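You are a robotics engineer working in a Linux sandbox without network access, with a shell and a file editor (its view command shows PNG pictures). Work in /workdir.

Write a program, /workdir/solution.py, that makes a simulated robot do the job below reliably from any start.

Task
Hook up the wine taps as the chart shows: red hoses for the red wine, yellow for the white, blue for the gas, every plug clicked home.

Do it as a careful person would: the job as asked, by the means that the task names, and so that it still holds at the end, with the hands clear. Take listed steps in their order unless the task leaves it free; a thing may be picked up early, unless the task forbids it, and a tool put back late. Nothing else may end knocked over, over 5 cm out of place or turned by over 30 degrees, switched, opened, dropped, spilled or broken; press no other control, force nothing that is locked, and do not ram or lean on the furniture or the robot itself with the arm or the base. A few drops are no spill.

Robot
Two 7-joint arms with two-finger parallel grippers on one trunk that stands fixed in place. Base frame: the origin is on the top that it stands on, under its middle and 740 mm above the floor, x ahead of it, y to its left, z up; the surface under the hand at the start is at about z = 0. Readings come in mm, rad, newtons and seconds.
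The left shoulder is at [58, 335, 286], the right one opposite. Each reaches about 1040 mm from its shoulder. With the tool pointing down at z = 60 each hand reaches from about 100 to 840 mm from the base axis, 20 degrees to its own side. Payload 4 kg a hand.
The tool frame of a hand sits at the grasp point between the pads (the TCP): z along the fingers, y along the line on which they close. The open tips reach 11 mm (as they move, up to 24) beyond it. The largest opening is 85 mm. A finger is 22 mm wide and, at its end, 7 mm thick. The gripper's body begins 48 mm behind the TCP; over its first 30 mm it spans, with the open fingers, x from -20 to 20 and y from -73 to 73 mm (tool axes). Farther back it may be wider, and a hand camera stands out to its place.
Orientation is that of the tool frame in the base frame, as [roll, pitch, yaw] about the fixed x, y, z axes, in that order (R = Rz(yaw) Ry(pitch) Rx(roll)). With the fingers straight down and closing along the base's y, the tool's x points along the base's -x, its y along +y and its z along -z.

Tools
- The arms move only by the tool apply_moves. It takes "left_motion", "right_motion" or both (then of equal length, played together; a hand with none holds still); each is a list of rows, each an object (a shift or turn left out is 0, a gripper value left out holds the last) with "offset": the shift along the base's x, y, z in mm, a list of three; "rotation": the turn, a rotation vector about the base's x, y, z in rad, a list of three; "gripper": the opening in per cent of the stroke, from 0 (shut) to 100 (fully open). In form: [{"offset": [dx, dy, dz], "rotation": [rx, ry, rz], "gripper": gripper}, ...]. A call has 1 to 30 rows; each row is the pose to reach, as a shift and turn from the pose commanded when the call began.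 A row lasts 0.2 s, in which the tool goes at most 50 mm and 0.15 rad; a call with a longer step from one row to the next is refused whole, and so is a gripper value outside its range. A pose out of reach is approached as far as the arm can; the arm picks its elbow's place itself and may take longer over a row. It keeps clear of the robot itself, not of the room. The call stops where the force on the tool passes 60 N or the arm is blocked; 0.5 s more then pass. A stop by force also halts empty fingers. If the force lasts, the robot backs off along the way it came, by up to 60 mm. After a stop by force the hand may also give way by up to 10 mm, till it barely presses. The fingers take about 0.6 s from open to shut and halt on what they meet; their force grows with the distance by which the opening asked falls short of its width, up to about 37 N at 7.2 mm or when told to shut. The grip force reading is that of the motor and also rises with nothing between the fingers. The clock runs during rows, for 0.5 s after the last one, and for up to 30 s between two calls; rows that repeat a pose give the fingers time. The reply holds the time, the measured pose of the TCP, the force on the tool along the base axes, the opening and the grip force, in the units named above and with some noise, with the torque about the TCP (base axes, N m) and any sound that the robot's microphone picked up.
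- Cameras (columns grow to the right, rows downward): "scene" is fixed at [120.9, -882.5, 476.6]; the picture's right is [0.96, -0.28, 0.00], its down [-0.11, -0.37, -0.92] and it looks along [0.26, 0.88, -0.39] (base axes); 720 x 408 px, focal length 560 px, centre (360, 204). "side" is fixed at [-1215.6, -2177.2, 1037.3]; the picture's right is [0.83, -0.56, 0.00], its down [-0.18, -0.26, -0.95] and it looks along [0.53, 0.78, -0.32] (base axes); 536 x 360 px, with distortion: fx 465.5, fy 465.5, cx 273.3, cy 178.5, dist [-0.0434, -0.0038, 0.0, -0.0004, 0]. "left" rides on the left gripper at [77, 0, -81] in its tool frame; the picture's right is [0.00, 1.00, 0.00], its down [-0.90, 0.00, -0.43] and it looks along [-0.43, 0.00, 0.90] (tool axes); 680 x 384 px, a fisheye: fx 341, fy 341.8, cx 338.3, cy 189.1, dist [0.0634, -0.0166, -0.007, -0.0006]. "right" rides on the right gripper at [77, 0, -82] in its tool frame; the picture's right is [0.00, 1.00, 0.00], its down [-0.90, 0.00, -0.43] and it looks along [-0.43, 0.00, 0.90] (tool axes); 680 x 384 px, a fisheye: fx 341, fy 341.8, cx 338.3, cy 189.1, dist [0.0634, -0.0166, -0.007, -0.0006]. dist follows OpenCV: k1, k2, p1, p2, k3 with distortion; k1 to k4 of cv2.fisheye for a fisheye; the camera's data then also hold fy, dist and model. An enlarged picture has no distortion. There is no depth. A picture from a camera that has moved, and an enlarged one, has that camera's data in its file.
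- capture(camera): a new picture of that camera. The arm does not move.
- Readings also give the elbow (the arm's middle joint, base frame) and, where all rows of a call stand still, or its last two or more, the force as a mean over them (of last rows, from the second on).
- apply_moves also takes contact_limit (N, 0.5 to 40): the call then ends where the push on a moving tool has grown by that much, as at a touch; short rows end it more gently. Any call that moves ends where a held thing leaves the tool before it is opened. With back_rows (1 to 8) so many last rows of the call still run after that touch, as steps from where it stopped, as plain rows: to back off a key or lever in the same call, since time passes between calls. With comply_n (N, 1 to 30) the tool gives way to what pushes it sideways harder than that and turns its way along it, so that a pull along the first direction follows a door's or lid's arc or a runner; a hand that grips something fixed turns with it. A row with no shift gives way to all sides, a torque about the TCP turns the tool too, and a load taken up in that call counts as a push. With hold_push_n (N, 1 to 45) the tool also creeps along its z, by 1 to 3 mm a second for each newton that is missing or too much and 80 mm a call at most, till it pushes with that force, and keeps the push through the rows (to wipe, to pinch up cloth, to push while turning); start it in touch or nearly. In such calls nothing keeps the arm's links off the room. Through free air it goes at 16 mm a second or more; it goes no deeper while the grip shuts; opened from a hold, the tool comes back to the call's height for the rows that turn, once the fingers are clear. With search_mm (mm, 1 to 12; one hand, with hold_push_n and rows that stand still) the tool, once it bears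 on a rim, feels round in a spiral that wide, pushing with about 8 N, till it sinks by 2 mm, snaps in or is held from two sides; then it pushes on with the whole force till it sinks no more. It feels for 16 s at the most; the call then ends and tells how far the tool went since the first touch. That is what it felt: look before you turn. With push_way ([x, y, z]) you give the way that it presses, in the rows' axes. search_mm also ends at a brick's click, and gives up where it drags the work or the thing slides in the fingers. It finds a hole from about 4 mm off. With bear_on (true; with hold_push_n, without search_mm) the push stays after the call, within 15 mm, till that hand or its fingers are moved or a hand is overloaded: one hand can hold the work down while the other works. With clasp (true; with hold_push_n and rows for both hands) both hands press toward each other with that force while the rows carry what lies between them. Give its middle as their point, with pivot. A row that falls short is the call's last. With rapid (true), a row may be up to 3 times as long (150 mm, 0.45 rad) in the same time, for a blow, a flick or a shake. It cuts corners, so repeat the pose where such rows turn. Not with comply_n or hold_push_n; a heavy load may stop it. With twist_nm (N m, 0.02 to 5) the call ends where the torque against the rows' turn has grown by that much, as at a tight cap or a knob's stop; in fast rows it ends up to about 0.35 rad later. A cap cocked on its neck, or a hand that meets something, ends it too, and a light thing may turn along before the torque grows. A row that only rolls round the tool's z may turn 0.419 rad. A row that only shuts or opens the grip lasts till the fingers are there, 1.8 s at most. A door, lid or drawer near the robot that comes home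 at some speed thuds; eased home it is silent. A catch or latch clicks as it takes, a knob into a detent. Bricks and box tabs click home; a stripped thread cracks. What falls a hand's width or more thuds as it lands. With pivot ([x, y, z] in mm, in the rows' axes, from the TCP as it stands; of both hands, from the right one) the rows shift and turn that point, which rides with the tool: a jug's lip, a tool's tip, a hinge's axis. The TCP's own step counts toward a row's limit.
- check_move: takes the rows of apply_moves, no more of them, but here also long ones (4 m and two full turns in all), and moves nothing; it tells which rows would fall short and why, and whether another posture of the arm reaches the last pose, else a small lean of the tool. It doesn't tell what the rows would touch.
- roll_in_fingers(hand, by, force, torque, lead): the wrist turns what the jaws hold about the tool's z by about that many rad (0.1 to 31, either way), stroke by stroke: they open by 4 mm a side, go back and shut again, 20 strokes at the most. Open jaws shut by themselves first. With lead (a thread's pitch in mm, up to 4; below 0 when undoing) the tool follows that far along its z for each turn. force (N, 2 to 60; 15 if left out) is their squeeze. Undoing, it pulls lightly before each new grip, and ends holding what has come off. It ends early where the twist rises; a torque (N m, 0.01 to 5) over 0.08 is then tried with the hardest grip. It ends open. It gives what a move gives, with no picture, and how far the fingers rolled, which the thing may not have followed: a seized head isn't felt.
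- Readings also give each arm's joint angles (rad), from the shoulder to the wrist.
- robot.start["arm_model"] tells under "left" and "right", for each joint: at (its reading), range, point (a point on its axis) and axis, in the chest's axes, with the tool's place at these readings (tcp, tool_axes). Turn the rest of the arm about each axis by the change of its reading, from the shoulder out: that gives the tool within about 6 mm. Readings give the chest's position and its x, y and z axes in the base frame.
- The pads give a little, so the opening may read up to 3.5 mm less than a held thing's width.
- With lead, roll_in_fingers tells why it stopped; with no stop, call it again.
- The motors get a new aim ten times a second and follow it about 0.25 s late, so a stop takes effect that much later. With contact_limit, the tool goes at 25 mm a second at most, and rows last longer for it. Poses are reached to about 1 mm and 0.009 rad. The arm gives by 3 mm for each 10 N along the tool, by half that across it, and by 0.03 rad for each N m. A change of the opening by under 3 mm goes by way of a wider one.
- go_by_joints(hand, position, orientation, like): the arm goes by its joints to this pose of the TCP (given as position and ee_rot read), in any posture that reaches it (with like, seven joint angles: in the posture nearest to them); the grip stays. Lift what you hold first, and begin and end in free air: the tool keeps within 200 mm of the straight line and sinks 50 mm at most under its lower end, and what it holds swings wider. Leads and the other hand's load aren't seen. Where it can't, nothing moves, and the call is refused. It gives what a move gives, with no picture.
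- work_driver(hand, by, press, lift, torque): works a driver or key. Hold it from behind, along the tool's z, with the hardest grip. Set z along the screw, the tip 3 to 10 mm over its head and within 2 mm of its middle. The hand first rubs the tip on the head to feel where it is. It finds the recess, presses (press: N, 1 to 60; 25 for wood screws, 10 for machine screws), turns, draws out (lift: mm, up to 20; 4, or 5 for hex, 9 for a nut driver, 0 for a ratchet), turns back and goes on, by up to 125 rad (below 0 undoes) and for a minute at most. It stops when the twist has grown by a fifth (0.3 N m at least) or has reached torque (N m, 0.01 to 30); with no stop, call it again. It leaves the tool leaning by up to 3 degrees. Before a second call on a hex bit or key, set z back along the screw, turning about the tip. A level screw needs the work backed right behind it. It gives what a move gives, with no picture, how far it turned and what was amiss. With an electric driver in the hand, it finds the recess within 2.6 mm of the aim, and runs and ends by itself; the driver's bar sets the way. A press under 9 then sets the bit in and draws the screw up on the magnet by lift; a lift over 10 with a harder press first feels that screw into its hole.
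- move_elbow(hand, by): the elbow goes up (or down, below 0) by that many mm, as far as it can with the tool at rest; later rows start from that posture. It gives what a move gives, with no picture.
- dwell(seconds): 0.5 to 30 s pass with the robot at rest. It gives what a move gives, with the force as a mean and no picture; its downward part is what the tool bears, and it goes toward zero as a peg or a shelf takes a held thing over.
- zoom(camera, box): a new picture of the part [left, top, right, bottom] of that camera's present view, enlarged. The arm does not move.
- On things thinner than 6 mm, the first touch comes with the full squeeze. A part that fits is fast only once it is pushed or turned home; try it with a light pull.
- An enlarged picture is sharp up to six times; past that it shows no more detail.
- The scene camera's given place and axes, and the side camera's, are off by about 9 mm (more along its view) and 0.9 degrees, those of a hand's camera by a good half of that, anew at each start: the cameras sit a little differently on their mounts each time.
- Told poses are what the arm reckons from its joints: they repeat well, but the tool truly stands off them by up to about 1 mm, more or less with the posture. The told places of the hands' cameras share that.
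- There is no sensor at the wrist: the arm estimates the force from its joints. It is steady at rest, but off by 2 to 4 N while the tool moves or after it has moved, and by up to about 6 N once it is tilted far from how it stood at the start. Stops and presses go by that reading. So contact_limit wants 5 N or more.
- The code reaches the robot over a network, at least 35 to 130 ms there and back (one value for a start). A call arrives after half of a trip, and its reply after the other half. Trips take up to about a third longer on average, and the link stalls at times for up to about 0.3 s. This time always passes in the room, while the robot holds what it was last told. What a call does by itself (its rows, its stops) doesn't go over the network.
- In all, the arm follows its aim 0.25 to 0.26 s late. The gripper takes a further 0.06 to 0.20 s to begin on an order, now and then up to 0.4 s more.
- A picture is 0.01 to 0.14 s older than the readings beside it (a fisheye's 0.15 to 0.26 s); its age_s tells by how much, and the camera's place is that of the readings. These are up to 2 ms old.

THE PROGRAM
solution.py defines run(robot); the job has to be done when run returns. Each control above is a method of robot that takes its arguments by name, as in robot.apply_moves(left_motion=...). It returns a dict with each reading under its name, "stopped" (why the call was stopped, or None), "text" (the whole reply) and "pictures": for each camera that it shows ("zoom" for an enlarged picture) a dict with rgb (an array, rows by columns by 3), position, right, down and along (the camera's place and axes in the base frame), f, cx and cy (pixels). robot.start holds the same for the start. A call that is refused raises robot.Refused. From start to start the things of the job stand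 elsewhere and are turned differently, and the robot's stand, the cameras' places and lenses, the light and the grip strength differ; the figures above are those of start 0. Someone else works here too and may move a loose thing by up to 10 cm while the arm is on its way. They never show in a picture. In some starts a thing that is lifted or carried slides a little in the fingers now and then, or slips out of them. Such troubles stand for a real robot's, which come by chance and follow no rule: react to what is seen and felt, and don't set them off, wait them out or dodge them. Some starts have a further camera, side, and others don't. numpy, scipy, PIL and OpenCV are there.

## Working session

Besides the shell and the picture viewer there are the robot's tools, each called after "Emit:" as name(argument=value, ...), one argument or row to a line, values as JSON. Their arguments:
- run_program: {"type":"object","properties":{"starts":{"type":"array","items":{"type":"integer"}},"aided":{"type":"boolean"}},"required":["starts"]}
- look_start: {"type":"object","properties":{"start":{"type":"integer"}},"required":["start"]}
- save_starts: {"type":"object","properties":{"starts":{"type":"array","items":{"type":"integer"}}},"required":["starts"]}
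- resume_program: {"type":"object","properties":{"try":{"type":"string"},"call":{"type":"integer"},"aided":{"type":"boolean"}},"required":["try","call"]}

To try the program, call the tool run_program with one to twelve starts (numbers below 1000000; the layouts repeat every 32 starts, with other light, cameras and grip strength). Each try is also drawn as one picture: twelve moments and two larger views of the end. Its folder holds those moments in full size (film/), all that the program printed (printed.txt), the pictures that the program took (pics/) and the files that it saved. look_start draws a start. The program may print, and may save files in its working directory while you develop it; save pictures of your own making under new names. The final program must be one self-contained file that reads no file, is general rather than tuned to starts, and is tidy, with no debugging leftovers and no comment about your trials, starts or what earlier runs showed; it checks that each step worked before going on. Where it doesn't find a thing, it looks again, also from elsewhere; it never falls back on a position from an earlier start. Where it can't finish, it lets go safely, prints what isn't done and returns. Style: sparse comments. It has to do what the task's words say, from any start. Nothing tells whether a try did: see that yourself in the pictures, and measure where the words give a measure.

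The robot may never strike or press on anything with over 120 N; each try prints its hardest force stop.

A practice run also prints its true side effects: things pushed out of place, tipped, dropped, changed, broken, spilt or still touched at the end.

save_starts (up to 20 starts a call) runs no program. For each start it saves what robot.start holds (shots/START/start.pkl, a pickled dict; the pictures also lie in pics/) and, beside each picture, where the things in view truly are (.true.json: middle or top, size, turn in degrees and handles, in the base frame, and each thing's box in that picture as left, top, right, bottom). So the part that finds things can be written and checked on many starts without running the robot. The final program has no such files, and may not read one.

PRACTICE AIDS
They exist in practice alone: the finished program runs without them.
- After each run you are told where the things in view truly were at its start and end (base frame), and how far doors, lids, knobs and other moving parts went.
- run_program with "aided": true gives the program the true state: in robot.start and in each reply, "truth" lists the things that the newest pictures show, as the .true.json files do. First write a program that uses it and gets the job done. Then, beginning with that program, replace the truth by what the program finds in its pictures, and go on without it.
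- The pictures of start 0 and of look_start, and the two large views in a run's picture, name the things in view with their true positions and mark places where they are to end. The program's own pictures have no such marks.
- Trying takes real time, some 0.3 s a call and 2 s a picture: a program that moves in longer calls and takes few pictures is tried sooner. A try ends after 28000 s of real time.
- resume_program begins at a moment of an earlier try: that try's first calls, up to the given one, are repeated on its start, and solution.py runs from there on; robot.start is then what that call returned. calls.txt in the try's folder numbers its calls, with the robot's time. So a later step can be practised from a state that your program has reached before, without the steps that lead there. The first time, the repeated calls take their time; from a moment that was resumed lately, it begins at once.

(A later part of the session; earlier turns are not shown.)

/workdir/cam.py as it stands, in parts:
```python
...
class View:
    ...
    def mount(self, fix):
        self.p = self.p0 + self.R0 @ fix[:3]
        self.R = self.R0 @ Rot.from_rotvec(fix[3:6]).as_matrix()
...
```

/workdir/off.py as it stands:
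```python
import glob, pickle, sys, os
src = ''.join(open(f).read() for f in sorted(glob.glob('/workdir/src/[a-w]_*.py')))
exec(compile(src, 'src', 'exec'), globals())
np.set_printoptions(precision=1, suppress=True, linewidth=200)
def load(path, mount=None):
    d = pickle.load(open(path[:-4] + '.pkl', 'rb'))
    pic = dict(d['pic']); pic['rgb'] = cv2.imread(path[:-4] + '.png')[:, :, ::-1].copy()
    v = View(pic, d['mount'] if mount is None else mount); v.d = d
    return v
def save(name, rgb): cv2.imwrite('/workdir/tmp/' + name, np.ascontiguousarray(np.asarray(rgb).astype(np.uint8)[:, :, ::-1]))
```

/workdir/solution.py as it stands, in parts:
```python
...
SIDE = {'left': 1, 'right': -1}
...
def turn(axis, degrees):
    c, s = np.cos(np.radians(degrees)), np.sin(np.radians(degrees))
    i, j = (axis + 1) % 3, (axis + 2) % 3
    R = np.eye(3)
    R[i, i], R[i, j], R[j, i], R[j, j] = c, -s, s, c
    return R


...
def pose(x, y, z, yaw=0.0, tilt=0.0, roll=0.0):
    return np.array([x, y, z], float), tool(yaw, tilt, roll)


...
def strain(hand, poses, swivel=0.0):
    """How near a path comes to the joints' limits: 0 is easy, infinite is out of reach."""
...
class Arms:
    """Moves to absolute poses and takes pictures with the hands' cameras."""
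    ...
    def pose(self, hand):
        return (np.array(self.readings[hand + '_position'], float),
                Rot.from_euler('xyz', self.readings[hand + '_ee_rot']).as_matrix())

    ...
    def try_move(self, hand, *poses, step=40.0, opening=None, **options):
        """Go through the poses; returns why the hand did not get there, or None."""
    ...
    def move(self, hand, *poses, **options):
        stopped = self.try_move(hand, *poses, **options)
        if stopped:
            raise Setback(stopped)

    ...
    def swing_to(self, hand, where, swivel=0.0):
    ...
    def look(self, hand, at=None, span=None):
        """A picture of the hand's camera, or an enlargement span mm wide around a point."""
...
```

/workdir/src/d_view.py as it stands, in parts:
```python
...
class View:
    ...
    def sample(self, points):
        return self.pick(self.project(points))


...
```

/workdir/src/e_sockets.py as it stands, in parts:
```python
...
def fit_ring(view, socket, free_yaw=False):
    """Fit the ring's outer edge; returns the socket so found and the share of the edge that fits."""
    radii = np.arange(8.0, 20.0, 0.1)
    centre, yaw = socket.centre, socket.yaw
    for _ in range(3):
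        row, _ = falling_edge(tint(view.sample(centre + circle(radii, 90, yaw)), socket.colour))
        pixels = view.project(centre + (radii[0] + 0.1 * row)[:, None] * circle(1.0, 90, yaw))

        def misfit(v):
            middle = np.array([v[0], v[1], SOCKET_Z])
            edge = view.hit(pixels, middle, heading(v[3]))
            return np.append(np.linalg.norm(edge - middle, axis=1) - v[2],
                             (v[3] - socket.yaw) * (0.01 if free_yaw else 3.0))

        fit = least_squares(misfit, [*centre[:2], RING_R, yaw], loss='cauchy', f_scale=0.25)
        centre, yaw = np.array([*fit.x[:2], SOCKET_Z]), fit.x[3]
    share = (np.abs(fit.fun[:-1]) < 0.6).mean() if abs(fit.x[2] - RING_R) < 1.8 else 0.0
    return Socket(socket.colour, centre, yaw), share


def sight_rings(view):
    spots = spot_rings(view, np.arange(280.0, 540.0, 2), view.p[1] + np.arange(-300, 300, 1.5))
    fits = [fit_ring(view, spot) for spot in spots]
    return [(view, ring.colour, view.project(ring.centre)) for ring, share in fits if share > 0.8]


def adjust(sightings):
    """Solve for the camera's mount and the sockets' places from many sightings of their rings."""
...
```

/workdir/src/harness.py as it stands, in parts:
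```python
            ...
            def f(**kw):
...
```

View /workdir/tmp/m.png

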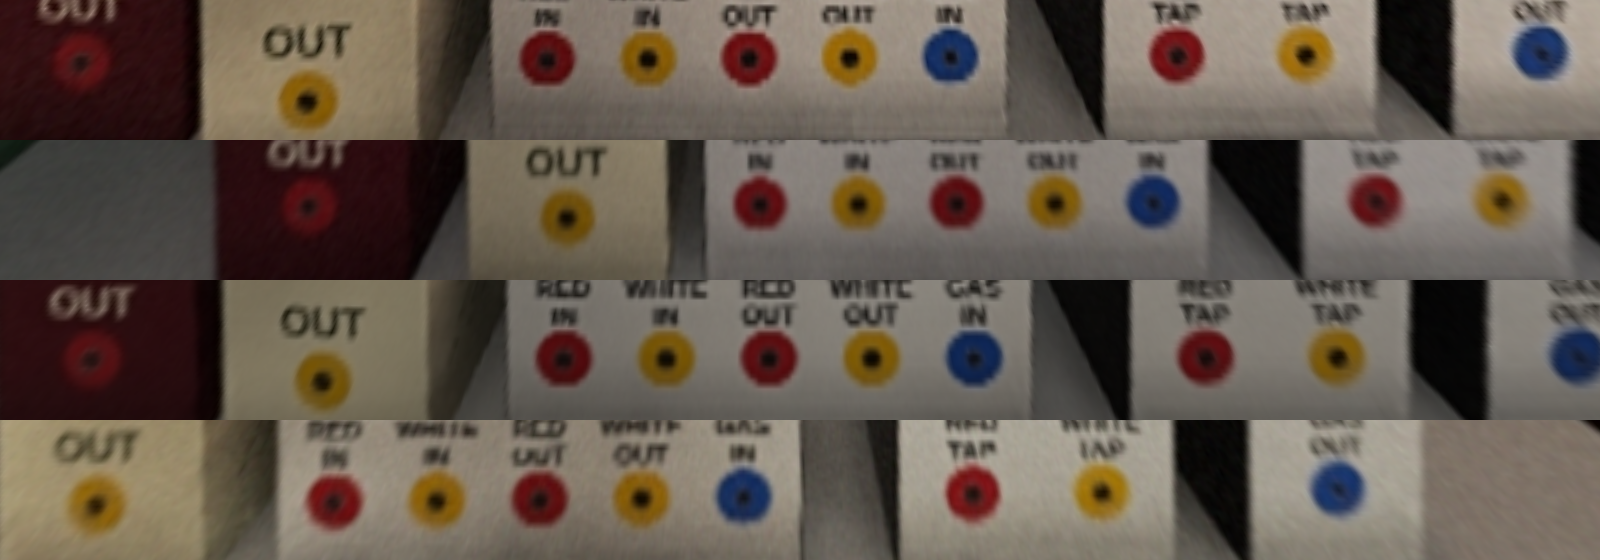

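```bash
cd /workdir && python3 - <<'EOF'
import re
p='src/e_sockets.py'; s=open(p).read()
s=s.replace("""    centre, yaw = socket.centre, socket.yaw
    for _ in range(3):""","""    centre, yaw = socket.centre, socket.yaw
    slack = 0.35 + 1.3 * np.linalg.norm(centre - view.p) / view.f[0]
    for _ in range(3):""")
s=s.replace("loss='cauchy', f_scale=0.25)","loss='cauchy', f_scale=0.4 * slack)")
s=s.replace("(np.abs(fit.fun[:-1]) < 0.6).mean()","(np.abs(fit.fun[:-1]) < slack).mean()")
open(p,'w').write(s)
EOF
cat > src/x_survey.py <<'EOF'

class Job:
    def __init__(self, robot):
        self.arms = Arms(robot); self.sockets = []
def park_pose(hand):
    p, R = pose(380, 330 * SIDE[hand], 650, 0, 45)
    return p, R @ turn(2, -50 * SIDE[hand])
def tour(hand, x):
    s = SIDE[hand]
    return [pose(x - 105, -20 * s, 170, 0, 25), pose(x - 95, -10 * s, 135, -25 * s, 20), pose(x - 95, -50 * s, 135, 25 * s, 20), pose(x - 65, -20 * s, 135), pose(x - 115, -40 * s, 115, 0, 40)]
def run(robot):
    job = Job(robot); a = job.arms
    for h in SIDE:
        p, R = a.pose(h); a.move(h, (np.array([290, p[1], 430.]), R))
    for h in SIDE: a.swing_to(h, park_pose(h))
    for h in ('left', 'right'):
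        seen = []; s = SIDE[h]
        a.swing_to(h, pose(260, 200 * s, 300, 0, 10))
        for y in (200, 0, -220):
            a.move(h, pose(260, y * s, 300, 0, 10)); seen += sight_rings(a.look(h))
        m, S, e = adjust(seen); print(m, e, ' '.join(f'{k.colour[0]}{k.centre[:2]}' for k in S))
        x, y, _ = np.median([k.centre for k in S], axis=0); y = S[4].centre[1]
        if h == 'left':
            a.move(h, pose(x - 110, y, 380, 0, 35)); a.look(h, np.array([x + 220, y, 180]), 460)
        a.move(h, pose(x - 110, -20 * s, 280, 0, 10))
        for w in tour(h, x):
            print(strain(h, [a.aim[h], w]))
            if not a.try_move(h, w): seen += sight_rings(a.look(h))
        m, S, e = adjust(seen); print(m, e, ' '.join(f'{k.colour[0]}{k.centre[:2]}' for k in S))
        a.mount[h] = m; job.sockets = S
        a.move(h, pose(x - 110, -20 * s, 280))
        for yy in (-200, 30, 260):
            w = pose(x - 105, yy * s, 270, 0, -15); print(strain(h, [a.aim[h], w]))
            if not a.try_move(h, w): overview(a, h)
        if h == 'left':
            a.swing_to(h, park_pose(h))
    T = [t for t in SPY.truth if 'plug' in t['name']] if SPY.truth else []
    print(T[:1])
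def overview(a, h):
    a.look(h)
EOF
python3 -c "
import pickle;d=pickle.load(open('/workdir/runs/008_start4/p0011.pkl','rb'));print(d['truth'][:3])"
cat > mk.sh <<'EOF'
#!/bin/bash
cd /workdir; cat src/[a-w]_*.py $1 src/harness.py > solution.py; python3 -m py_compile solution.py && wc -l solution.py
EOF
chmod +x mk.sh; ./mk.sh src/x_survey.py; cat > tmp/t2.py <<'EOF'
exec(open('/workdir/off.py').read()); exec(open('/workdir/src/x_survey.py').read())
for h in SIDE:
  for x in (365,416,440):
    t=[pose(x - 110, -20 * SIDE[h], 280, 0, 10)]+tour(h,x); print([round(strain(h,[a,b]),2) for a,b in zip(t,t[1:])])
for s in (0,12,4,8):
    seen=sum((sight_rings(load(f'runs/008_start{s}/p00{n:02d}.png')) for n in (8,11,14)),[]); m,S,e=adjust(seen); print(len(seen),m,round(e,2),' '.join(f'{k.colour[0]}{k.centre[:2]}' for k in S))
EOF
python3 tmp/t2.py
```

```text
[{'name': 'red hose', 'centre': [142.0, 219.0, 4.0], 'corners': [[238.0, 253.0, 8.0], [83.0, 259.0, 3.0], [84.0, 191.0, 3.0], [221.0, 154.0, 8.0]], 'top_z': 8.0}, {'name': 'red plug', 'centre': [261.0, 249.0, 9.0], 'size': [17.0, 17.0, 50.0], 'yaw': -100.0, 'tilt': 90, 'foot_top_z': [0.0, 17.0]}, {'name': 'red plug', 'centre': [244.0, 151.0, 9.0], 'size': [17.0, 17.0, 50.0], 'yaw': -100.0, 'tilt': 90, 'foot_top_z': [0.0, 17.0]}]
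493 solution.py
[0.0, np.float64(0.08), np.float64(0.08), 0.0, 0.0]
[0.0, np.float64(0.11), np.float64(0.11), 0.0, 0.0]
[0.0, np.float64(0.12), np.float64(0.12), 0.0, 0.0]
[0.0, np.float64(0.08), np.float64(0.08), 0.0, 0.0]
[0.0, np.float64(0.11), np.float64(0.11), 0.0, 0.0]
[0.0, np.float64(0.12), np.float64(0.12), 0.0, 0.0]
21 [ 0.1 -4.7  6.4  0.1  0.   0.2] 0.13 r[409.3 335.6] y[395.4 210.7] r[409.9 105.9] y[409.6  55.8] r[409.7   5.6] y[409.8 -44.3] b[409.7 -94.8] r[ 409.9 -207.5] y[ 409.9 -271.4] b[ 408.9 -389.5]
20 [ 0.1  1.7 -1.8 -0.   0.3  0.2] 0.06 r[417.  232.5] y[412.4  98.9] r[417.4   2.4] y[417.2 -47.4] r[417.2 -97.4] y[ 417.1 -147.3] b[ 417.3 -197.4] r[ 417.  -310.3] y[ 417.2 -374.2] b[ 417.3 -492.4]
22 [ 0.1 -2.6  3.   0.1  0.   0. ] 0.09 r[405.2 326.3] y[397.3 206.6] r[405.3  96.3] y[405.3  46.3] r[405.3  -3.8] y[405.3 -53.6] b[ 405.2 -103.9] r[ 405.3 -216.8] y[ 405.4 -280.8] b[ 405.6 -398.7]
19 [-0.2 -0.9  1.1  0.  -0.3  0.5] 0.08 r[402.3 441.5] y[408.4 321. ] r[408.3 206.1] y[408.4 156.1] r[408.3 105.8] y[408.   55.9] b[407.7   6.2] r[ 408.  -107.3] y[ 408.  -171.5] b[ 407.1 -289.4]
```

Emit:
run_program(
  starts=[5,8,9,10,14,15,16,23,24],
  aided=true,
)

```text
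start 5: the program ran to its end; ended at 92 s after 80 calls; force stops 0; side effects: none; picture: runs/009_start5/film.png
truly, at the start (base frame, mm): red hose middle [228.0, 372.0, 4.0]; red plug middle [350.0, 364.0, 9.0], turned -118.0 degrees; red plug middle [303.0, 275.0, 9.0], turned -118.0 degrees; yellow hose middle [197.0, 113.0, 4.0]; yellow plug middle [264.0, 215.0, 9.0], turned -57.0 degrees; yellow plug middle [318.0, 131.0, 9.0], turned -57.0 degrees; red hose middle [203.0, -29.0, 8.0]; red plug middle [308.0, 15.0, 8.0], turned -88.0 degrees; red plug middle [308.0, -10.0, 9.0], turned -58.0 degrees; yellow hose middle [249.0, -132.0, 4.0]; yellow plug middle [353.0, -77.0, 9.0], turned -88.0 degrees; yellow plug middle [368.0, -174.0, 9.0], turned -87.0 degrees; blue hose middle [147.0, -127.0, 7.0]; blue plug middle [277.0, -95.0, 9.0], turned -113.0 degrees; blue plug middle [242.0, -226.0, 9.0], turned -100.0 degrees; white wine box middle [487.0, 217.0, 110.0], turned -90.0 degrees
truly, at the end (base frame, mm): red hose middle [228.0, 372.0, 4.0]; red plug middle [350.0, 364.0, 9.0], turned -118.0 degrees; red plug middle [303.0, 275.0, 9.0], turned -118.0 degrees; yellow hose middle [197.0, 113.0, 4.0]; yellow plug middle [264.0, 215.0, 9.0], turned -57.0 degrees; yellow plug middle [318.0, 131.0, 9.0], turned -57.0 degrees; red hose middle [203.0, -29.0, 8.0]; red plug middle [308.0, 15.0, 8.0], turned -88.0 degrees; red plug middle [308.0, -10.0, 9.0], turned -58.0 degrees; yellow hose middle [249.0, -132.0, 4.0]; yellow plug middle [353.0, -77.0, 9.0], turned -88.0 degrees; yellow plug middle [368.0, -174.0, 9.0], turned -87.0 degrees; blue hose middle [147.0, -127.0, 7.0]; blue plug middle [277.0, -95.0, 9.0], turned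 -113.0 degrees; blue plug middle [242.0, -226.0, 9.0], turned -100.0 degrees
END real 83 cpu 4 calls 80 clock 91.9

start 8: the program ran to its end; ended at 100 s after 80 calls; force stops 0; side effects: none; picture: runs/009_start8/film.png
truly, at the start (base frame, mm): red hose middle [230.0, 404.0, 4.0]; red plug middle [338.0, 460.0, 9.0], turned -87.0 degrees; red plug middle [344.0, 360.0, 9.0], turned -87.0 degrees; yellow hose middle [246.0, 167.0, 4.0]; yellow plug middle [356.0, 217.0, 9.0], turned -89.0 degrees; yellow plug middle [359.0, 125.0, 9.0], turned -87.0 degrees; red hose middle [250.0, 220.0, 5.0]; red plug middle [361.0, 258.0, 8.0], turned -94.0 degrees; red plug middle [360.0, 197.0, 9.0], turned -77.0 degrees; yellow hose middle [195.0, -60.0, 4.0]; yellow plug middle [289.0, 18.0, 9.0], turned -74.0 degrees; yellow plug middle [316.0, -78.0, 9.0], turned -74.0 degrees; blue hose middle [231.0, -308.0, 4.0]; blue plug middle [301.0, -181.0, 9.0], turned -65.0 degrees; blue plug middle [374.0, -335.0, 9.0], turned -65.0 degrees; white wine box middle [498.0, 320.0, 110.0], turned -90.0 degrees
truly, at the end (base frame, mm): red hose middle [230.0, 404.0, 4.0]; red plug middle [338.0, 460.0, 9.0], turned -87.0 degrees; red plug middle [344.0, 360.0, 9.0], turned -87.0 degrees; yellow hose middle [246.0, 167.0, 4.0]; yellow plug middle [356.0, 217.0, 9.0], turned -89.0 degrees; yellow plug middle [359.0, 125.0, 9.0], turned -87.0 degrees; red hose middle [250.0, 220.0, 5.0]; red plug middle [361.0, 258.0, 8.0], turned -94.0 degrees; red plug middle [360.0, 197.0, 9.0], turned -77.0 degrees; yellow hose middle [195.0, -60.0, 4.0]; yellow plug middle [289.0, 18.0, 9.0], turned -74.0 degrees; yellow plug middle [316.0, -78.0,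 9.0], turned -74.0 degrees; blue hose middle [231.0, -308.0, 4.0]; blue plug middle [301.0, -181.0, 9.0], turned -65.0 degrees; blue plug middle [374.0, -335.0, 9.0], turned -65.0 degrees
END real 84 cpu 4 calls 80 clock 100.1

start 9: the program ran to its end; ended at 101 s after 80 calls; force stops 0; side effects: none; picture: runs/009_start9/film.png
truly, at the start (base frame, mm): red hose middle [215.0, 369.0, 4.0]; red plug middle [329.0, 412.0, 9.0], turned -93.0 degrees; red plug middle [323.0, 312.0, 9.0], turned -93.0 degrees; yellow hose middle [178.0, 190.0, 4.0]; yellow plug middle [294.0, 231.0, 9.0], turned -95.0 degrees; yellow plug middle [286.0, 131.0, 9.0], turned -95.0 degrees; red hose middle [188.0, 47.0, 4.0]; red plug middle [309.0, 62.0, 9.0], turned -107.0 degrees; red plug middle [280.0, -33.0, 9.0], turned -107.0 degrees; yellow hose middle [187.0, -186.0, 6.0]; yellow plug middle [245.0, -70.0, 9.0], turned -49.0 degrees; yellow plug middle [317.0, -186.0, 9.0], turned -67.0 degrees; blue hose middle [117.0, -196.0, 4.0]; blue plug middle [244.0, -138.0, 9.0], turned -103.0 degrees; blue plug middle [221.0, -293.0, 9.0], turned -96.0 degrees; white wine box middle [448.0, 220.0, 110.0], turned -90.0 degrees
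truly, at the end (base frame, mm): red hose middle [215.0, 369.0, 4.0]; red plug middle [329.0, 412.0, 9.0], turned -93.0 degrees; red plug middle [323.0, 312.0, 9.0], turned -93.0 degrees; yellow hose middle [178.0, 190.0, 4.0]; yellow plug middle [294.0, 231.0, 9.0], turned -95.0 degrees; yellow plug middle [286.0, 131.0, 9.0], turned -95.0 degrees; red hose middle [188.0, 47.0, 4.0]; red plug middle [309.0, 62.0, 9.0], turned -107.0 degrees; red plug middle [280.0, -33.0, 9.0], turned -107.0 degrees; yellow hose middle [187.0, -186.0, 6.0]; yellow plug middle [245.0, -70.0, 9.0], turned -49.0 degrees; yellow plug middle [317.0, -186.0, 9.0], turned -67.0 degrees; blue hose middle [117.0, -196.0, 4.0]; blue plug middle [244.0, -138.0, 9.0], turned -103.0 degrees; blue plug middle [221.0, -293.0, 9.0], turned -96.0 degrees
END real 96 cpu 5 calls 80 clock 100.4

start 10: the program ran to its end; ended at 109 s after 80 calls; force stops 0; side effects: none; picture: runs/009_start10/film.png
truly, at the start (base frame, mm): red hose middle [212.0, 281.0, 4.0]; red plug middle [322.0, 334.0, 9.0], turned -88.0 degrees; red plug middle [325.0, 234.0, 9.0], turned -88.0 degrees; yellow hose middle [156.0, 128.0, 4.0]; yellow plug middle [267.0, 178.0, 9.0], turned -90.0 degrees; yellow plug middle [268.0, 79.0, 9.0], turned -90.0 degrees; red hose middle [248.0, 73.0, 5.0]; red plug middle [351.0, 139.0, 9.0], turned -81.0 degrees; red plug middle [367.0, 41.0, 8.0], turned -82.0 degrees; yellow hose middle [226.0, 11.0, 6.0]; yellow plug middle [335.0, 77.0, 9.0], turned -88.0 degrees; yellow plug middle [337.0, -23.0, 9.0], turned -89.0 degrees; blue hose middle [216.0, -257.0, 4.0]; blue plug middle [344.0, -190.0, 9.0], turned -98.0 degrees; blue plug middle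 [319.0, -358.0, 9.0], turned -98.0 degrees; red wine box middle [498.0, 385.0, 110.0], turned -90.0 degrees
truly, at the end (base frame, mm): red hose middle [212.0, 281.0, 4.0]; red plug middle [322.0, 334.0, 9.0], turned -88.0 degrees; red plug middle [325.0, 234.0, 9.0], turned -88.0 degrees; yellow hose middle [156.0, 128.0, 4.0]; yellow plug middle [267.0, 178.0, 9.0], turned -90.0 degrees; yellow plug middle [268.0, 79.0, 9.0], turned -90.0 degrees; red hose middle [248.0, 73.0, 5.0]; red plug middle [351.0, 139.0, 9.0], turned -81.0 degrees; red plug middle [367.0, 41.0, 8.0], turned -82.0 degrees; yellow hose middle [226.0, 11.0, 6.0]; yellow plug middle [335.0, 77.0, 9.0], turned -88.0 degrees; yellow plug middle [337.0, -23.0, 9.0], turned -89.0 degrees; blue hose middle [216.0, -257.0, 4.0]; blue plug middle [344.0, -190.0, 9.0], turned -98.0 degrees; blue plug middle [319.0, -358.0, 9.0], turned -98.0 degrees
END real 102 cpu 4 calls 80 clock 109.3

start 14: the program ran to its end; ended at 96 s after 80 calls; force stops 0; side effects: none; picture: runs/009_start14/film.png
truly, at the start (base frame, mm): red hose middle [232.0, 244.0, 4.0]; red plug middle [353.0, 263.0, 9.0], turned -105.0 degrees; red plug middle [327.0, 167.0, 9.0], turned -105.0 degrees; yellow hose middle [219.0, 175.0, 5.0]; yellow plug middle [332.0, 208.0, 8.0], turned -98.0 degrees; yellow plug middle [329.0, 124.0, 9.0], turned -93.0 degrees; red hose middle [243.0, 37.0, 4.0]; red plug middle [361.0, 68.0, 9.0], turned -99.0 degrees; red plug middle [345.0, -31.0, 9.0], turned -99.0 degrees; yellow hose middle [209.0, -156.0, 4.0]; yellow plug middle [306.0, -82.0, 9.0], turned -77.0 degrees; yellow plug middle [331.0, -181.0, 9.0], turned -79.0 degrees; blue hose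 middle [208.0, -191.0, 6.0]; blue plug middle [353.0, -164.0, 9.0], turned -113.0 degrees; blue plug middle [281.0, -303.0, 9.0], turned -107.0 degrees; white wine box middle [496.0, 215.0, 110.0], turned -88.0 degrees
truly, at the end (base frame, mm): red hose middle [232.0, 244.0, 4.0]; red plug middle [353.0, 263.0, 9.0], turned -105.0 degrees; red plug middle [327.0, 167.0, 9.0], turned -105.0 degrees; yellow hose middle [219.0, 175.0, 5.0]; yellow plug middle [332.0, 208.0, 8.0], turned -98.0 degrees; yellow plug middle [329.0, 124.0, 9.0], turned -93.0 degrees; red hose middle [243.0, 37.0, 4.0]; red plug middle [361.0, 68.0, 9.0], turned -99.0 degrees; red plug middle [345.0, -31.0, 9.0], turned -99.0 degrees; yellow hose middle [209.0, -156.0, 4.0]; yellow plug middle [306.0, -82.0, 9.0], turned -77.0 degrees; yellow plug middle [331.0, -181.0, 9.0], turned -79.0 degrees; blue hose middle [208.0, -191.0, 6.0]; blue plug middle [353.0, -164.0, 9.0], turned -113.0 degrees; blue plug middle [281.0, -303.0, 9.0], turned -107.0 degrees
END real 83 cpu 4 calls 80 clock 96.0

start 15: the program ran to its end; ended at 101 s after 80 calls; force stops 0; side effects: none; picture: runs/009_start15/film.png
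truly, at the start (base frame, mm): red hose middle [170.0, 129.0, 6.0]; red plug middle [253.0, 218.0, 9.0], turned -66.0 degrees; red plug middle [289.0, 134.0, 9.0], turned -64.0 degrees; yellow hose middle [257.0, 133.0, 4.0]; yellow plug middle [371.0, 177.0, 9.0], turned -93.0 degrees; yellow plug middle [366.0, 77.0, 9.0], turned -92.0 degrees; red hose middle [220.0, -61.0, 4.0]; red plug middle [317.0, 8.0, 8.0], turned -80.0 degrees; red plug middle [342.0, -89.0, 9.0], turned -81.0 degrees; yellow hose middle [260.0, -28.0, 13.0]; yellow plug middle [393.0, -75.0, 10.0], turned -134.0 degrees; yellow plug middle [229.0, -169.0, 9.0], turned -170.0 degrees; blue hose middle [200.0, -327.0, 4.0]; blue plug middle [342.0, -301.0, 9.0], turned -116.0 degrees; blue plug middle [269.0, -454.0, 9.0], turned -115.0 degrees; white wine box middle [497.0, 170.0, 110.0], turned -90.0 degrees
truly, at the end (base frame, mm): red hose middle [170.0, 129.0, 6.0]; red plug middle [253.0, 218.0, 9.0], turned -66.0 degrees; red plug middle [289.0, 134.0, 9.0], turned -64.0 degrees; yellow hose middle [257.0, 133.0, 4.0]; yellow plug middle [371.0, 177.0, 9.0], turned -93.0 degrees; yellow plug middle [366.0, 77.0, 9.0], turned -92.0 degrees; red hose middle [220.0, -61.0, 4.0]; red plug middle [317.0, 8.0, 8.0], turned -80.0 degrees; red plug middle [342.0, -89.0, 9.0], turned -81.0 degrees; yellow hose middle [260.0, -28.0, 13.0]; yellow plug middle [393.0, -75.0, 10.0], turned -134.0 degrees; yellow plug middle [229.0, -169.0, 9.0], turned -170.0 degrees; blue hose middle [200.0, -327.0, 4.0]; blue plug middle [342.0, -301.0, 9.0], turned -116.0 degrees; blue plug middle [269.0, -454.0, 9.0], turned -115.0 degrees
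END real 98 cpu 4 calls 80 clock 100.4

start 16: the program ran to its end; ended at 101 s after 80 calls; force stops 0; side effects: none; picture: runs/009_start16/film.png
truly, at the start (base frame, mm): red hose middle [136.0, 204.0, 4.0]; red plug middle [249.0, 250.0, 9.0], turned -92.0 degrees; red plug middle [245.0, 150.0, 9.0], turned -92.0 degrees; yellow hose middle [145.0, -3.0, 4.0]; yellow plug middle [173.0, 137.0, 10.0], turned -32.0 degrees; yellow plug middle [282.0, -4.0, 9.0], turned -65.0 degrees; red hose middle [237.0, -15.0, 5.0]; red plug middle [355.0, 32.0, 9.0], turned -95.0 degrees; red plug middle [336.0, -103.0, 8.0], turned -109.0 degrees; yellow hose middle [223.0, -205.0, 4.0]; yellow plug middle [321.0, -132.0, 9.0], turned -77.0 degrees; yellow plug middle [343.0, -230.0, 9.0], turned -77.0 degrees; blue hose middle [195.0, -403.0, 4.0]; blue plug middle [306.0, -311.0, 9.0], turned -86.0 degrees; blue plug middle [317.0, -480.0, 9.0], turned -86.0 degrees; white wine box middle [497.0, 170.0, 110.0], turned -90.0 degrees
truly, at the end (base frame, mm): red hose middle [136.0, 204.0, 4.0]; red plug middle [249.0, 250.0, 9.0], turned -92.0 degrees; red plug middle [245.0, 150.0, 9.0], turned -92.0 degrees; yellow hose middle [145.0, -3.0, 4.0]; yellow plug middle [173.0, 137.0, 10.0], turned -32.0 degrees; yellow plug middle [282.0, -4.0, 9.0], turned -65.0 degrees; red hose middle [237.0, -15.0, 5.0]; red plug middle [355.0, 32.0, 9.0], turned -95.0 degrees; red plug middle [336.0, -103.0, 8.0], turned -109.0 degrees; yellow hose middle [223.0, -205.0, 4.0]; yellow plug middle [321.0, -132.0, 9.0], turned -77.0 degrees; yellow plug middle [343.0, -230.0, 9.0], turned -77.0 degrees; blue hose middle [195.0, -403.0, 4.0];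 blue plug middle [306.0, -311.0, 9.0], turned -86.0 degrees; blue plug middle [317.0, -480.0, 9.0], turned -86.0 degrees
END real 85 cpu 5 calls 80 clock 100.7

start 23: the program ran to its end; ended at 103 s after 80 calls; force stops 0; side effects: none; picture: runs/009_start23/film.png
truly, at the start (base frame, mm): red hose middle [244.0, 302.0, 4.0]; red plug middle [347.0, 370.0, 9.0], turned -81.0 degrees; red plug middle [363.0, 271.0, 9.0], turned -81.0 degrees; yellow hose middle [126.0, 92.0, 6.0]; yellow plug middle [243.0, 138.0, 9.0], turned -91.0 degrees; yellow plug middle [233.0, 36.0, 9.0], turned -93.0 degrees; red hose middle [202.0, 29.0, 4.0]; red plug middle [320.0, 62.0, 9.0], turned -99.0 degrees; red plug middle [304.0, -38.0, 9.0], turned -99.0 degrees; yellow hose middle [244.0, -188.0, 4.0]; yellow plug middle [253.0, -58.0, 9.0], turned -28.0 degrees; yellow plug middle [370.0, -143.0, 9.0], turned -48.0 degrees; blue hose middle [205.0, -206.0, 5.0]; blue plug middle [335.0, -135.0, 9.0], turned -94.0 degrees; blue plug middle [307.0, -299.0, 9.0], turned -93.0 degrees; white wine box middle [493.0, 207.0, 110.0], turned -93.0 degrees
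truly, at the end (base frame, mm): red hose middle [244.0, 302.0, 4.0]; red plug middle [347.0, 370.0, 9.0], turned -81.0 degrees; red plug middle [363.0, 271.0, 9.0], turned -81.0 degrees; yellow hose middle [126.0, 92.0, 6.0]; yellow plug middle [243.0, 138.0, 9.0], turned -91.0 degrees; yellow plug middle [233.0, 36.0, 9.0], turned -93.0 degrees; red hose middle [202.0, 29.0, 4.0]; red plug middle [320.0, 62.0, 9.0], turned -99.0 degrees; red plug middle [304.0, -38.0, 9.0], turned -99.0 degrees; yellow hose middle [244.0, -188.0, 4.0]; yellow plug middle [253.0, -58.0, 9.0], turned -28.0 degrees; yellow plug middle [370.0, -143.0, 9.0], turned -48.0 degrees; blue hose middle [205.0, -206.0, 5.0]; blue plug middle [335.0, -135.0, 9.0], turned -94.0 degrees; blue plug middle [307.0, -299.0, 9.0], turned -93.0 degrees
END real 75 cpu 4 calls 80 clock 102.5

start 24: the program ran to its end; ended at 108 s after 80 calls; force stops 0; side effects: none; picture: runs/009_start24/film.png
truly, at the start (base frame, mm): red hose middle [166.0, 227.0, 4.0]; red plug middle [256.0, 309.0, 9.0], turned -71.0 degrees; red plug middle [288.0, 215.0, 9.0], turned -71.0 degrees; yellow hose middle [251.0, 116.0, 4.0]; yellow plug middle [361.0, 164.0, 8.0], turned -92.0 degrees; yellow plug middle [364.0, 64.0, 9.0], turned -92.0 degrees; red hose middle [325.0, 203.0, 17.0]; red plug middle [348.0, 107.0, 9.0], turned 33.0 degrees; red plug middle [323.0, 93.0, 9.0], turned -17.0 degrees; yellow hose middle [235.0, -26.0, 4.0]; yellow plug middle [355.0, -33.0, 9.0], turned -118.0 degrees; yellow plug middle [313.0, -121.0, 9.0], turned -117.0 degrees; blue hose middle [242.0, -314.0, 4.0]; blue plug middle [344.0, -212.0, 9.0], turned -81.0 degrees; blue plug middle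 [371.0, -379.0, 9.0], turned -81.0 degrees; white wine box middle [498.0, 270.0, 110.0], turned -90.0 degrees
truly, at the end (base frame, mm): red hose middle [166.0, 227.0, 4.0]; red plug middle [256.0, 309.0, 9.0], turned -71.0 degrees; red plug middle [288.0, 215.0, 9.0], turned -71.0 degrees; yellow hose middle [251.0, 116.0, 4.0]; yellow plug middle [361.0, 164.0, 8.0], turned -92.0 degrees; yellow plug middle [364.0, 64.0, 9.0], turned -92.0 degrees; red hose middle [325.0, 203.0, 17.0]; red plug middle [348.0, 107.0, 9.0], turned 33.0 degrees; red plug middle [323.0, 93.0, 9.0], turned -17.0 degrees; yellow hose middle [235.0, -26.0, 4.0]; yellow plug middle [355.0, -33.0, 9.0], turned -118.0 degrees; yellow plug middle [313.0, -121.0, 9.0], turned -117.0 degrees; blue hose middle [242.0, -314.0, 4.0]; blue plug middle [344.0, -212.0, 9.0], turned -81.0 degrees; blue plug middle [371.0, -379.0, 9.0], turned -81.0 degrees
END real 106 cpu 5 calls 80 clock 108.0
```

```bash
cd /workdir/runs; grep -v '^[0-9.]*$' 009_start5/log.txt | cut -c1-250; for s in 8 9 10 14 15 16 23 24; do echo == $s; grep -E '^\[|\[[0-9]+\]|inf' 009_start$s/log.txt | cut -c1-50 | tr '\n' '|'; echo; done; ls 009_start5 | tr '\n' ' '
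```

```text
[ 0.1 -0.7  1.   0.1 -0.6  0.5] 0.06954182708062717 r[418.  337.6] y[406.9 219.9] r[417.7 107.8] y[417.7  57.7] r[417.9   7.7] y[417.6 -42.3] b[417.5 -92.4] r[ 417.6 -205.4] y[ 417.3 -269.3] b[ 417.4 -387.2]
[-3.2 -0.2 -0.3  0.4 -0.6  0.5] 0.08655148994844808 r[415.9 334.6] y[404.8 217.1] r[415.8 104.8] y[415.7  54.8] r[415.7   4.7] y[415.6 -45.2] b[415.6 -95.3] r[ 415.6 -208.3] y[ 415.5 -272.3] b[ 415.5 -390.2]
inf
[-0.1 -2.7  4.2  0.1 -0.1  0.3] 0.046459311824207816 r[413.6 331.1] y[402.7 213.1] r[413.7 101. ] y[413.7  50.9] r[413.8   0.6] y[413.7 -49.1] r[ 413.7 -212. ] y[ 413.7 -276.1] b[ 413.2 -393.7]
[ 2.7 -2.   5.3 -0.1 -0.1  0.3] 0.09671522942173283 r[415.2 334.5] y[404.5 216.6] r[415.5 104.2] y[415.5  54.2] r[415.6   4.1] y[415.5 -45.8] b[415.3 -95.8] r[ 415.6 -208.6] y[ 415.7 -272.7] b[ 415.1 -390.3]
inf
[{'name': 'red plug', 'centre': [350.0, 364.0, 9.0], 'size': [17.0, 17.0, 50.0], 'yaw': -118.0, 'tilt': 90, 'foot_top_z': [0.0, 17.0]}]
END real 83 cpu 4 calls 80 clock 91.9
== 8
[-0.3 -4.1  4.1  0.1 -0.3 -0.2] 0.1084504575114948|[-2.4  1.6  7.   0.4 -0.  -0.2] 0.1335352732924377|inf|[ 3.3 -1.6 -0.   0.1 -0.2  0.4] 0.0734785746780062|[-1.9 -1.1  5.3 -0.8 -0.   0.5] 0.1606824523920522|inf|[{'name': 'red plug', 'centre': [338.0, 460.0, 9.0|
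== 9
[-0.   2.6 -3.9 -0.  -0.4 -0. ] 0.0390629731998899|[ 1.4 -3.6 -8.8  0.1 -0.3 -0.1] 0.1192113568397417|inf|[ 0.1  2.5 -3.7 -0.1 -0.3  0.5] 0.0500504092322415|[ 5.7 -0.1 -4.9 -0.2 -0.2  0.5] 0.0775463893378685|inf|[{'name': 'red plug', 'centre': [329.0, 412.0, 9.0|
== 10
[ 0.2  2.7 -3.9 -0.1  0.5  0. ] 0.0885817985917754|[ 1.8  1.2 -5.9  0.1  0.5  0.1] 0.1252435085296497|inf|[ 0.   0.6 -0.9 -0.  -0.4 -0.1] 0.0383545269070282|[ 3.1 -2.7 -4.5  0.2 -0.3 -0.1] 0.0845415642173605|inf|[{'name': 'red plug', 'centre': [322.0, 334.0, 9.0|
== 14
[ 0.3 -6.1  9.2  0.1 -0.7 -0.1] 0.0448575989149304|[-4.2 -3.6 11.2  0.  -0.5 -0.1] 0.1133350475755747|inf|[-0.  -1.4  1.8  0.   0.3  0.2] 0.0558544501152624|[3.5 1.2 1.7 0.4 0.4 0.1] 0.13526358702614516 r[41|inf|[{'name': 'red plug', 'centre': [353.0, 263.0, 9.0|
== 15
[ 0.1 -1.9  2.4  0.   0.1 -0. ] 0.0463099442039833|[-1.2  2.3  2.8  0.5  0.2 -0. ] 0.1146382330839657|inf|[-0.7 -2.   2.4  0.1 -0.1 -0.5] 0.0428994942459439|[ 3.9 -1.9  4.1 -0.3  0.2 -0.6] 0.224283217550024 |inf|[{'name': 'red plug', 'centre': [253.0, 218.0, 9.0|
== 16
[ 0.   1.7 -2.3 -0.  -0.3 -0.3] 0.0592401201580941|[ 0.2 -0.5 -5.3  0.2 -0.2 -0.3] 0.1055540920408333|inf|[-0.1  4.5 -6.4 -0.1  0.5  0.3] 0.0575867464607000|[ 0.   5.6 -7.6  0.3  0.6  0.3] 0.1477137461874633|inf|[{'name': 'red plug', 'centre': [249.0, 250.0, 9.0|
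== 23
[-0.1  1.1 -2.2 -0.   0.2 -0.4] 0.0698334655807002|[ 5.1 -1.9 -2.5 -0.4  0.2 -0.4] 0.0848101118461244|inf|[-0.2 -1.3  1.8  0.  -0.5 -0.3] 0.0477074323581661|[ 2.6  1.3  0.   0.7 -0.5 -0.2] 0.1059511171141736|inf|[{'name': 'red plug', 'centre': [347.0, 370.0, 9.0|
== 24
[ 0.7 -5.1  8.1  0.1  0.  -0. ] 0.2030611882077124|[ 3.3 -1.  10.3  0.4  0.1 -0.1] 0.2540980079982375|inf|[-0.  -3.   4.3  0.1  0.1 -0. ] 0.0401505590938882|[ 7.1 -3.7  2.1  0.4  0.2 -0.1] 0.0741538897145801|inf|[{'name': 'red plug', 'centre': [256.0, 309.0, 9.0|
calls.txt calls_full.txt film film.png log.txt p0008.pkl p0008.png p0011.pkl p0011.png p0014.pkl p0014.png p0017.pkl p0017.png p0021.pkl p0021.png p0024.pkl p0024.png p0027.pkl p0027.png p0030.pkl p0030.png p0033.pkl p0033.png p0037.pkl p0037.png p0040.pkl p0040.png p0043.pkl p0043.png p0048.pkl p0048.png p0051.pkl p0051.png p0054.pkl p0054.png p0058.pkl p0058.png p0061.pkl p0061.png p0064.pkl p0064.png p0067.pkl p0067.png p0070.pkl p0070.png p0074.pkl p0074.png p0077.pkl p0077.png p0080.pkl p0080.png pics printed.txt solution.py 
```

```bash
cd /workdir && cat > tmp/t1.py <<'EOF'
exec(open('/workdir/off.py').read())
tiles=[]
for s in (5,8,15,24,23,14):
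    v = load(f'runs/009_start{s}/p0040.png')
    x,y=np.meshgrid(np.arange(480,40,-1.),np.arange(380,-340,-1.),indexing='ij')
    tiles.append(v.sample(np.dstack([x,y,np.full_like(y,8.5)])))
save('m.png',np.vstack([np.hstack(tiles[i:i+2]) for i in (0,2,4)]))
save('m2.png',np.hstack([cv2.resize(load(f'runs/009_start{s}/p0017.png').rgb,(480,480)) for s in (5,9,24)]))
EOF
python3 tmp/t1.py
```

```text
(no output)
```

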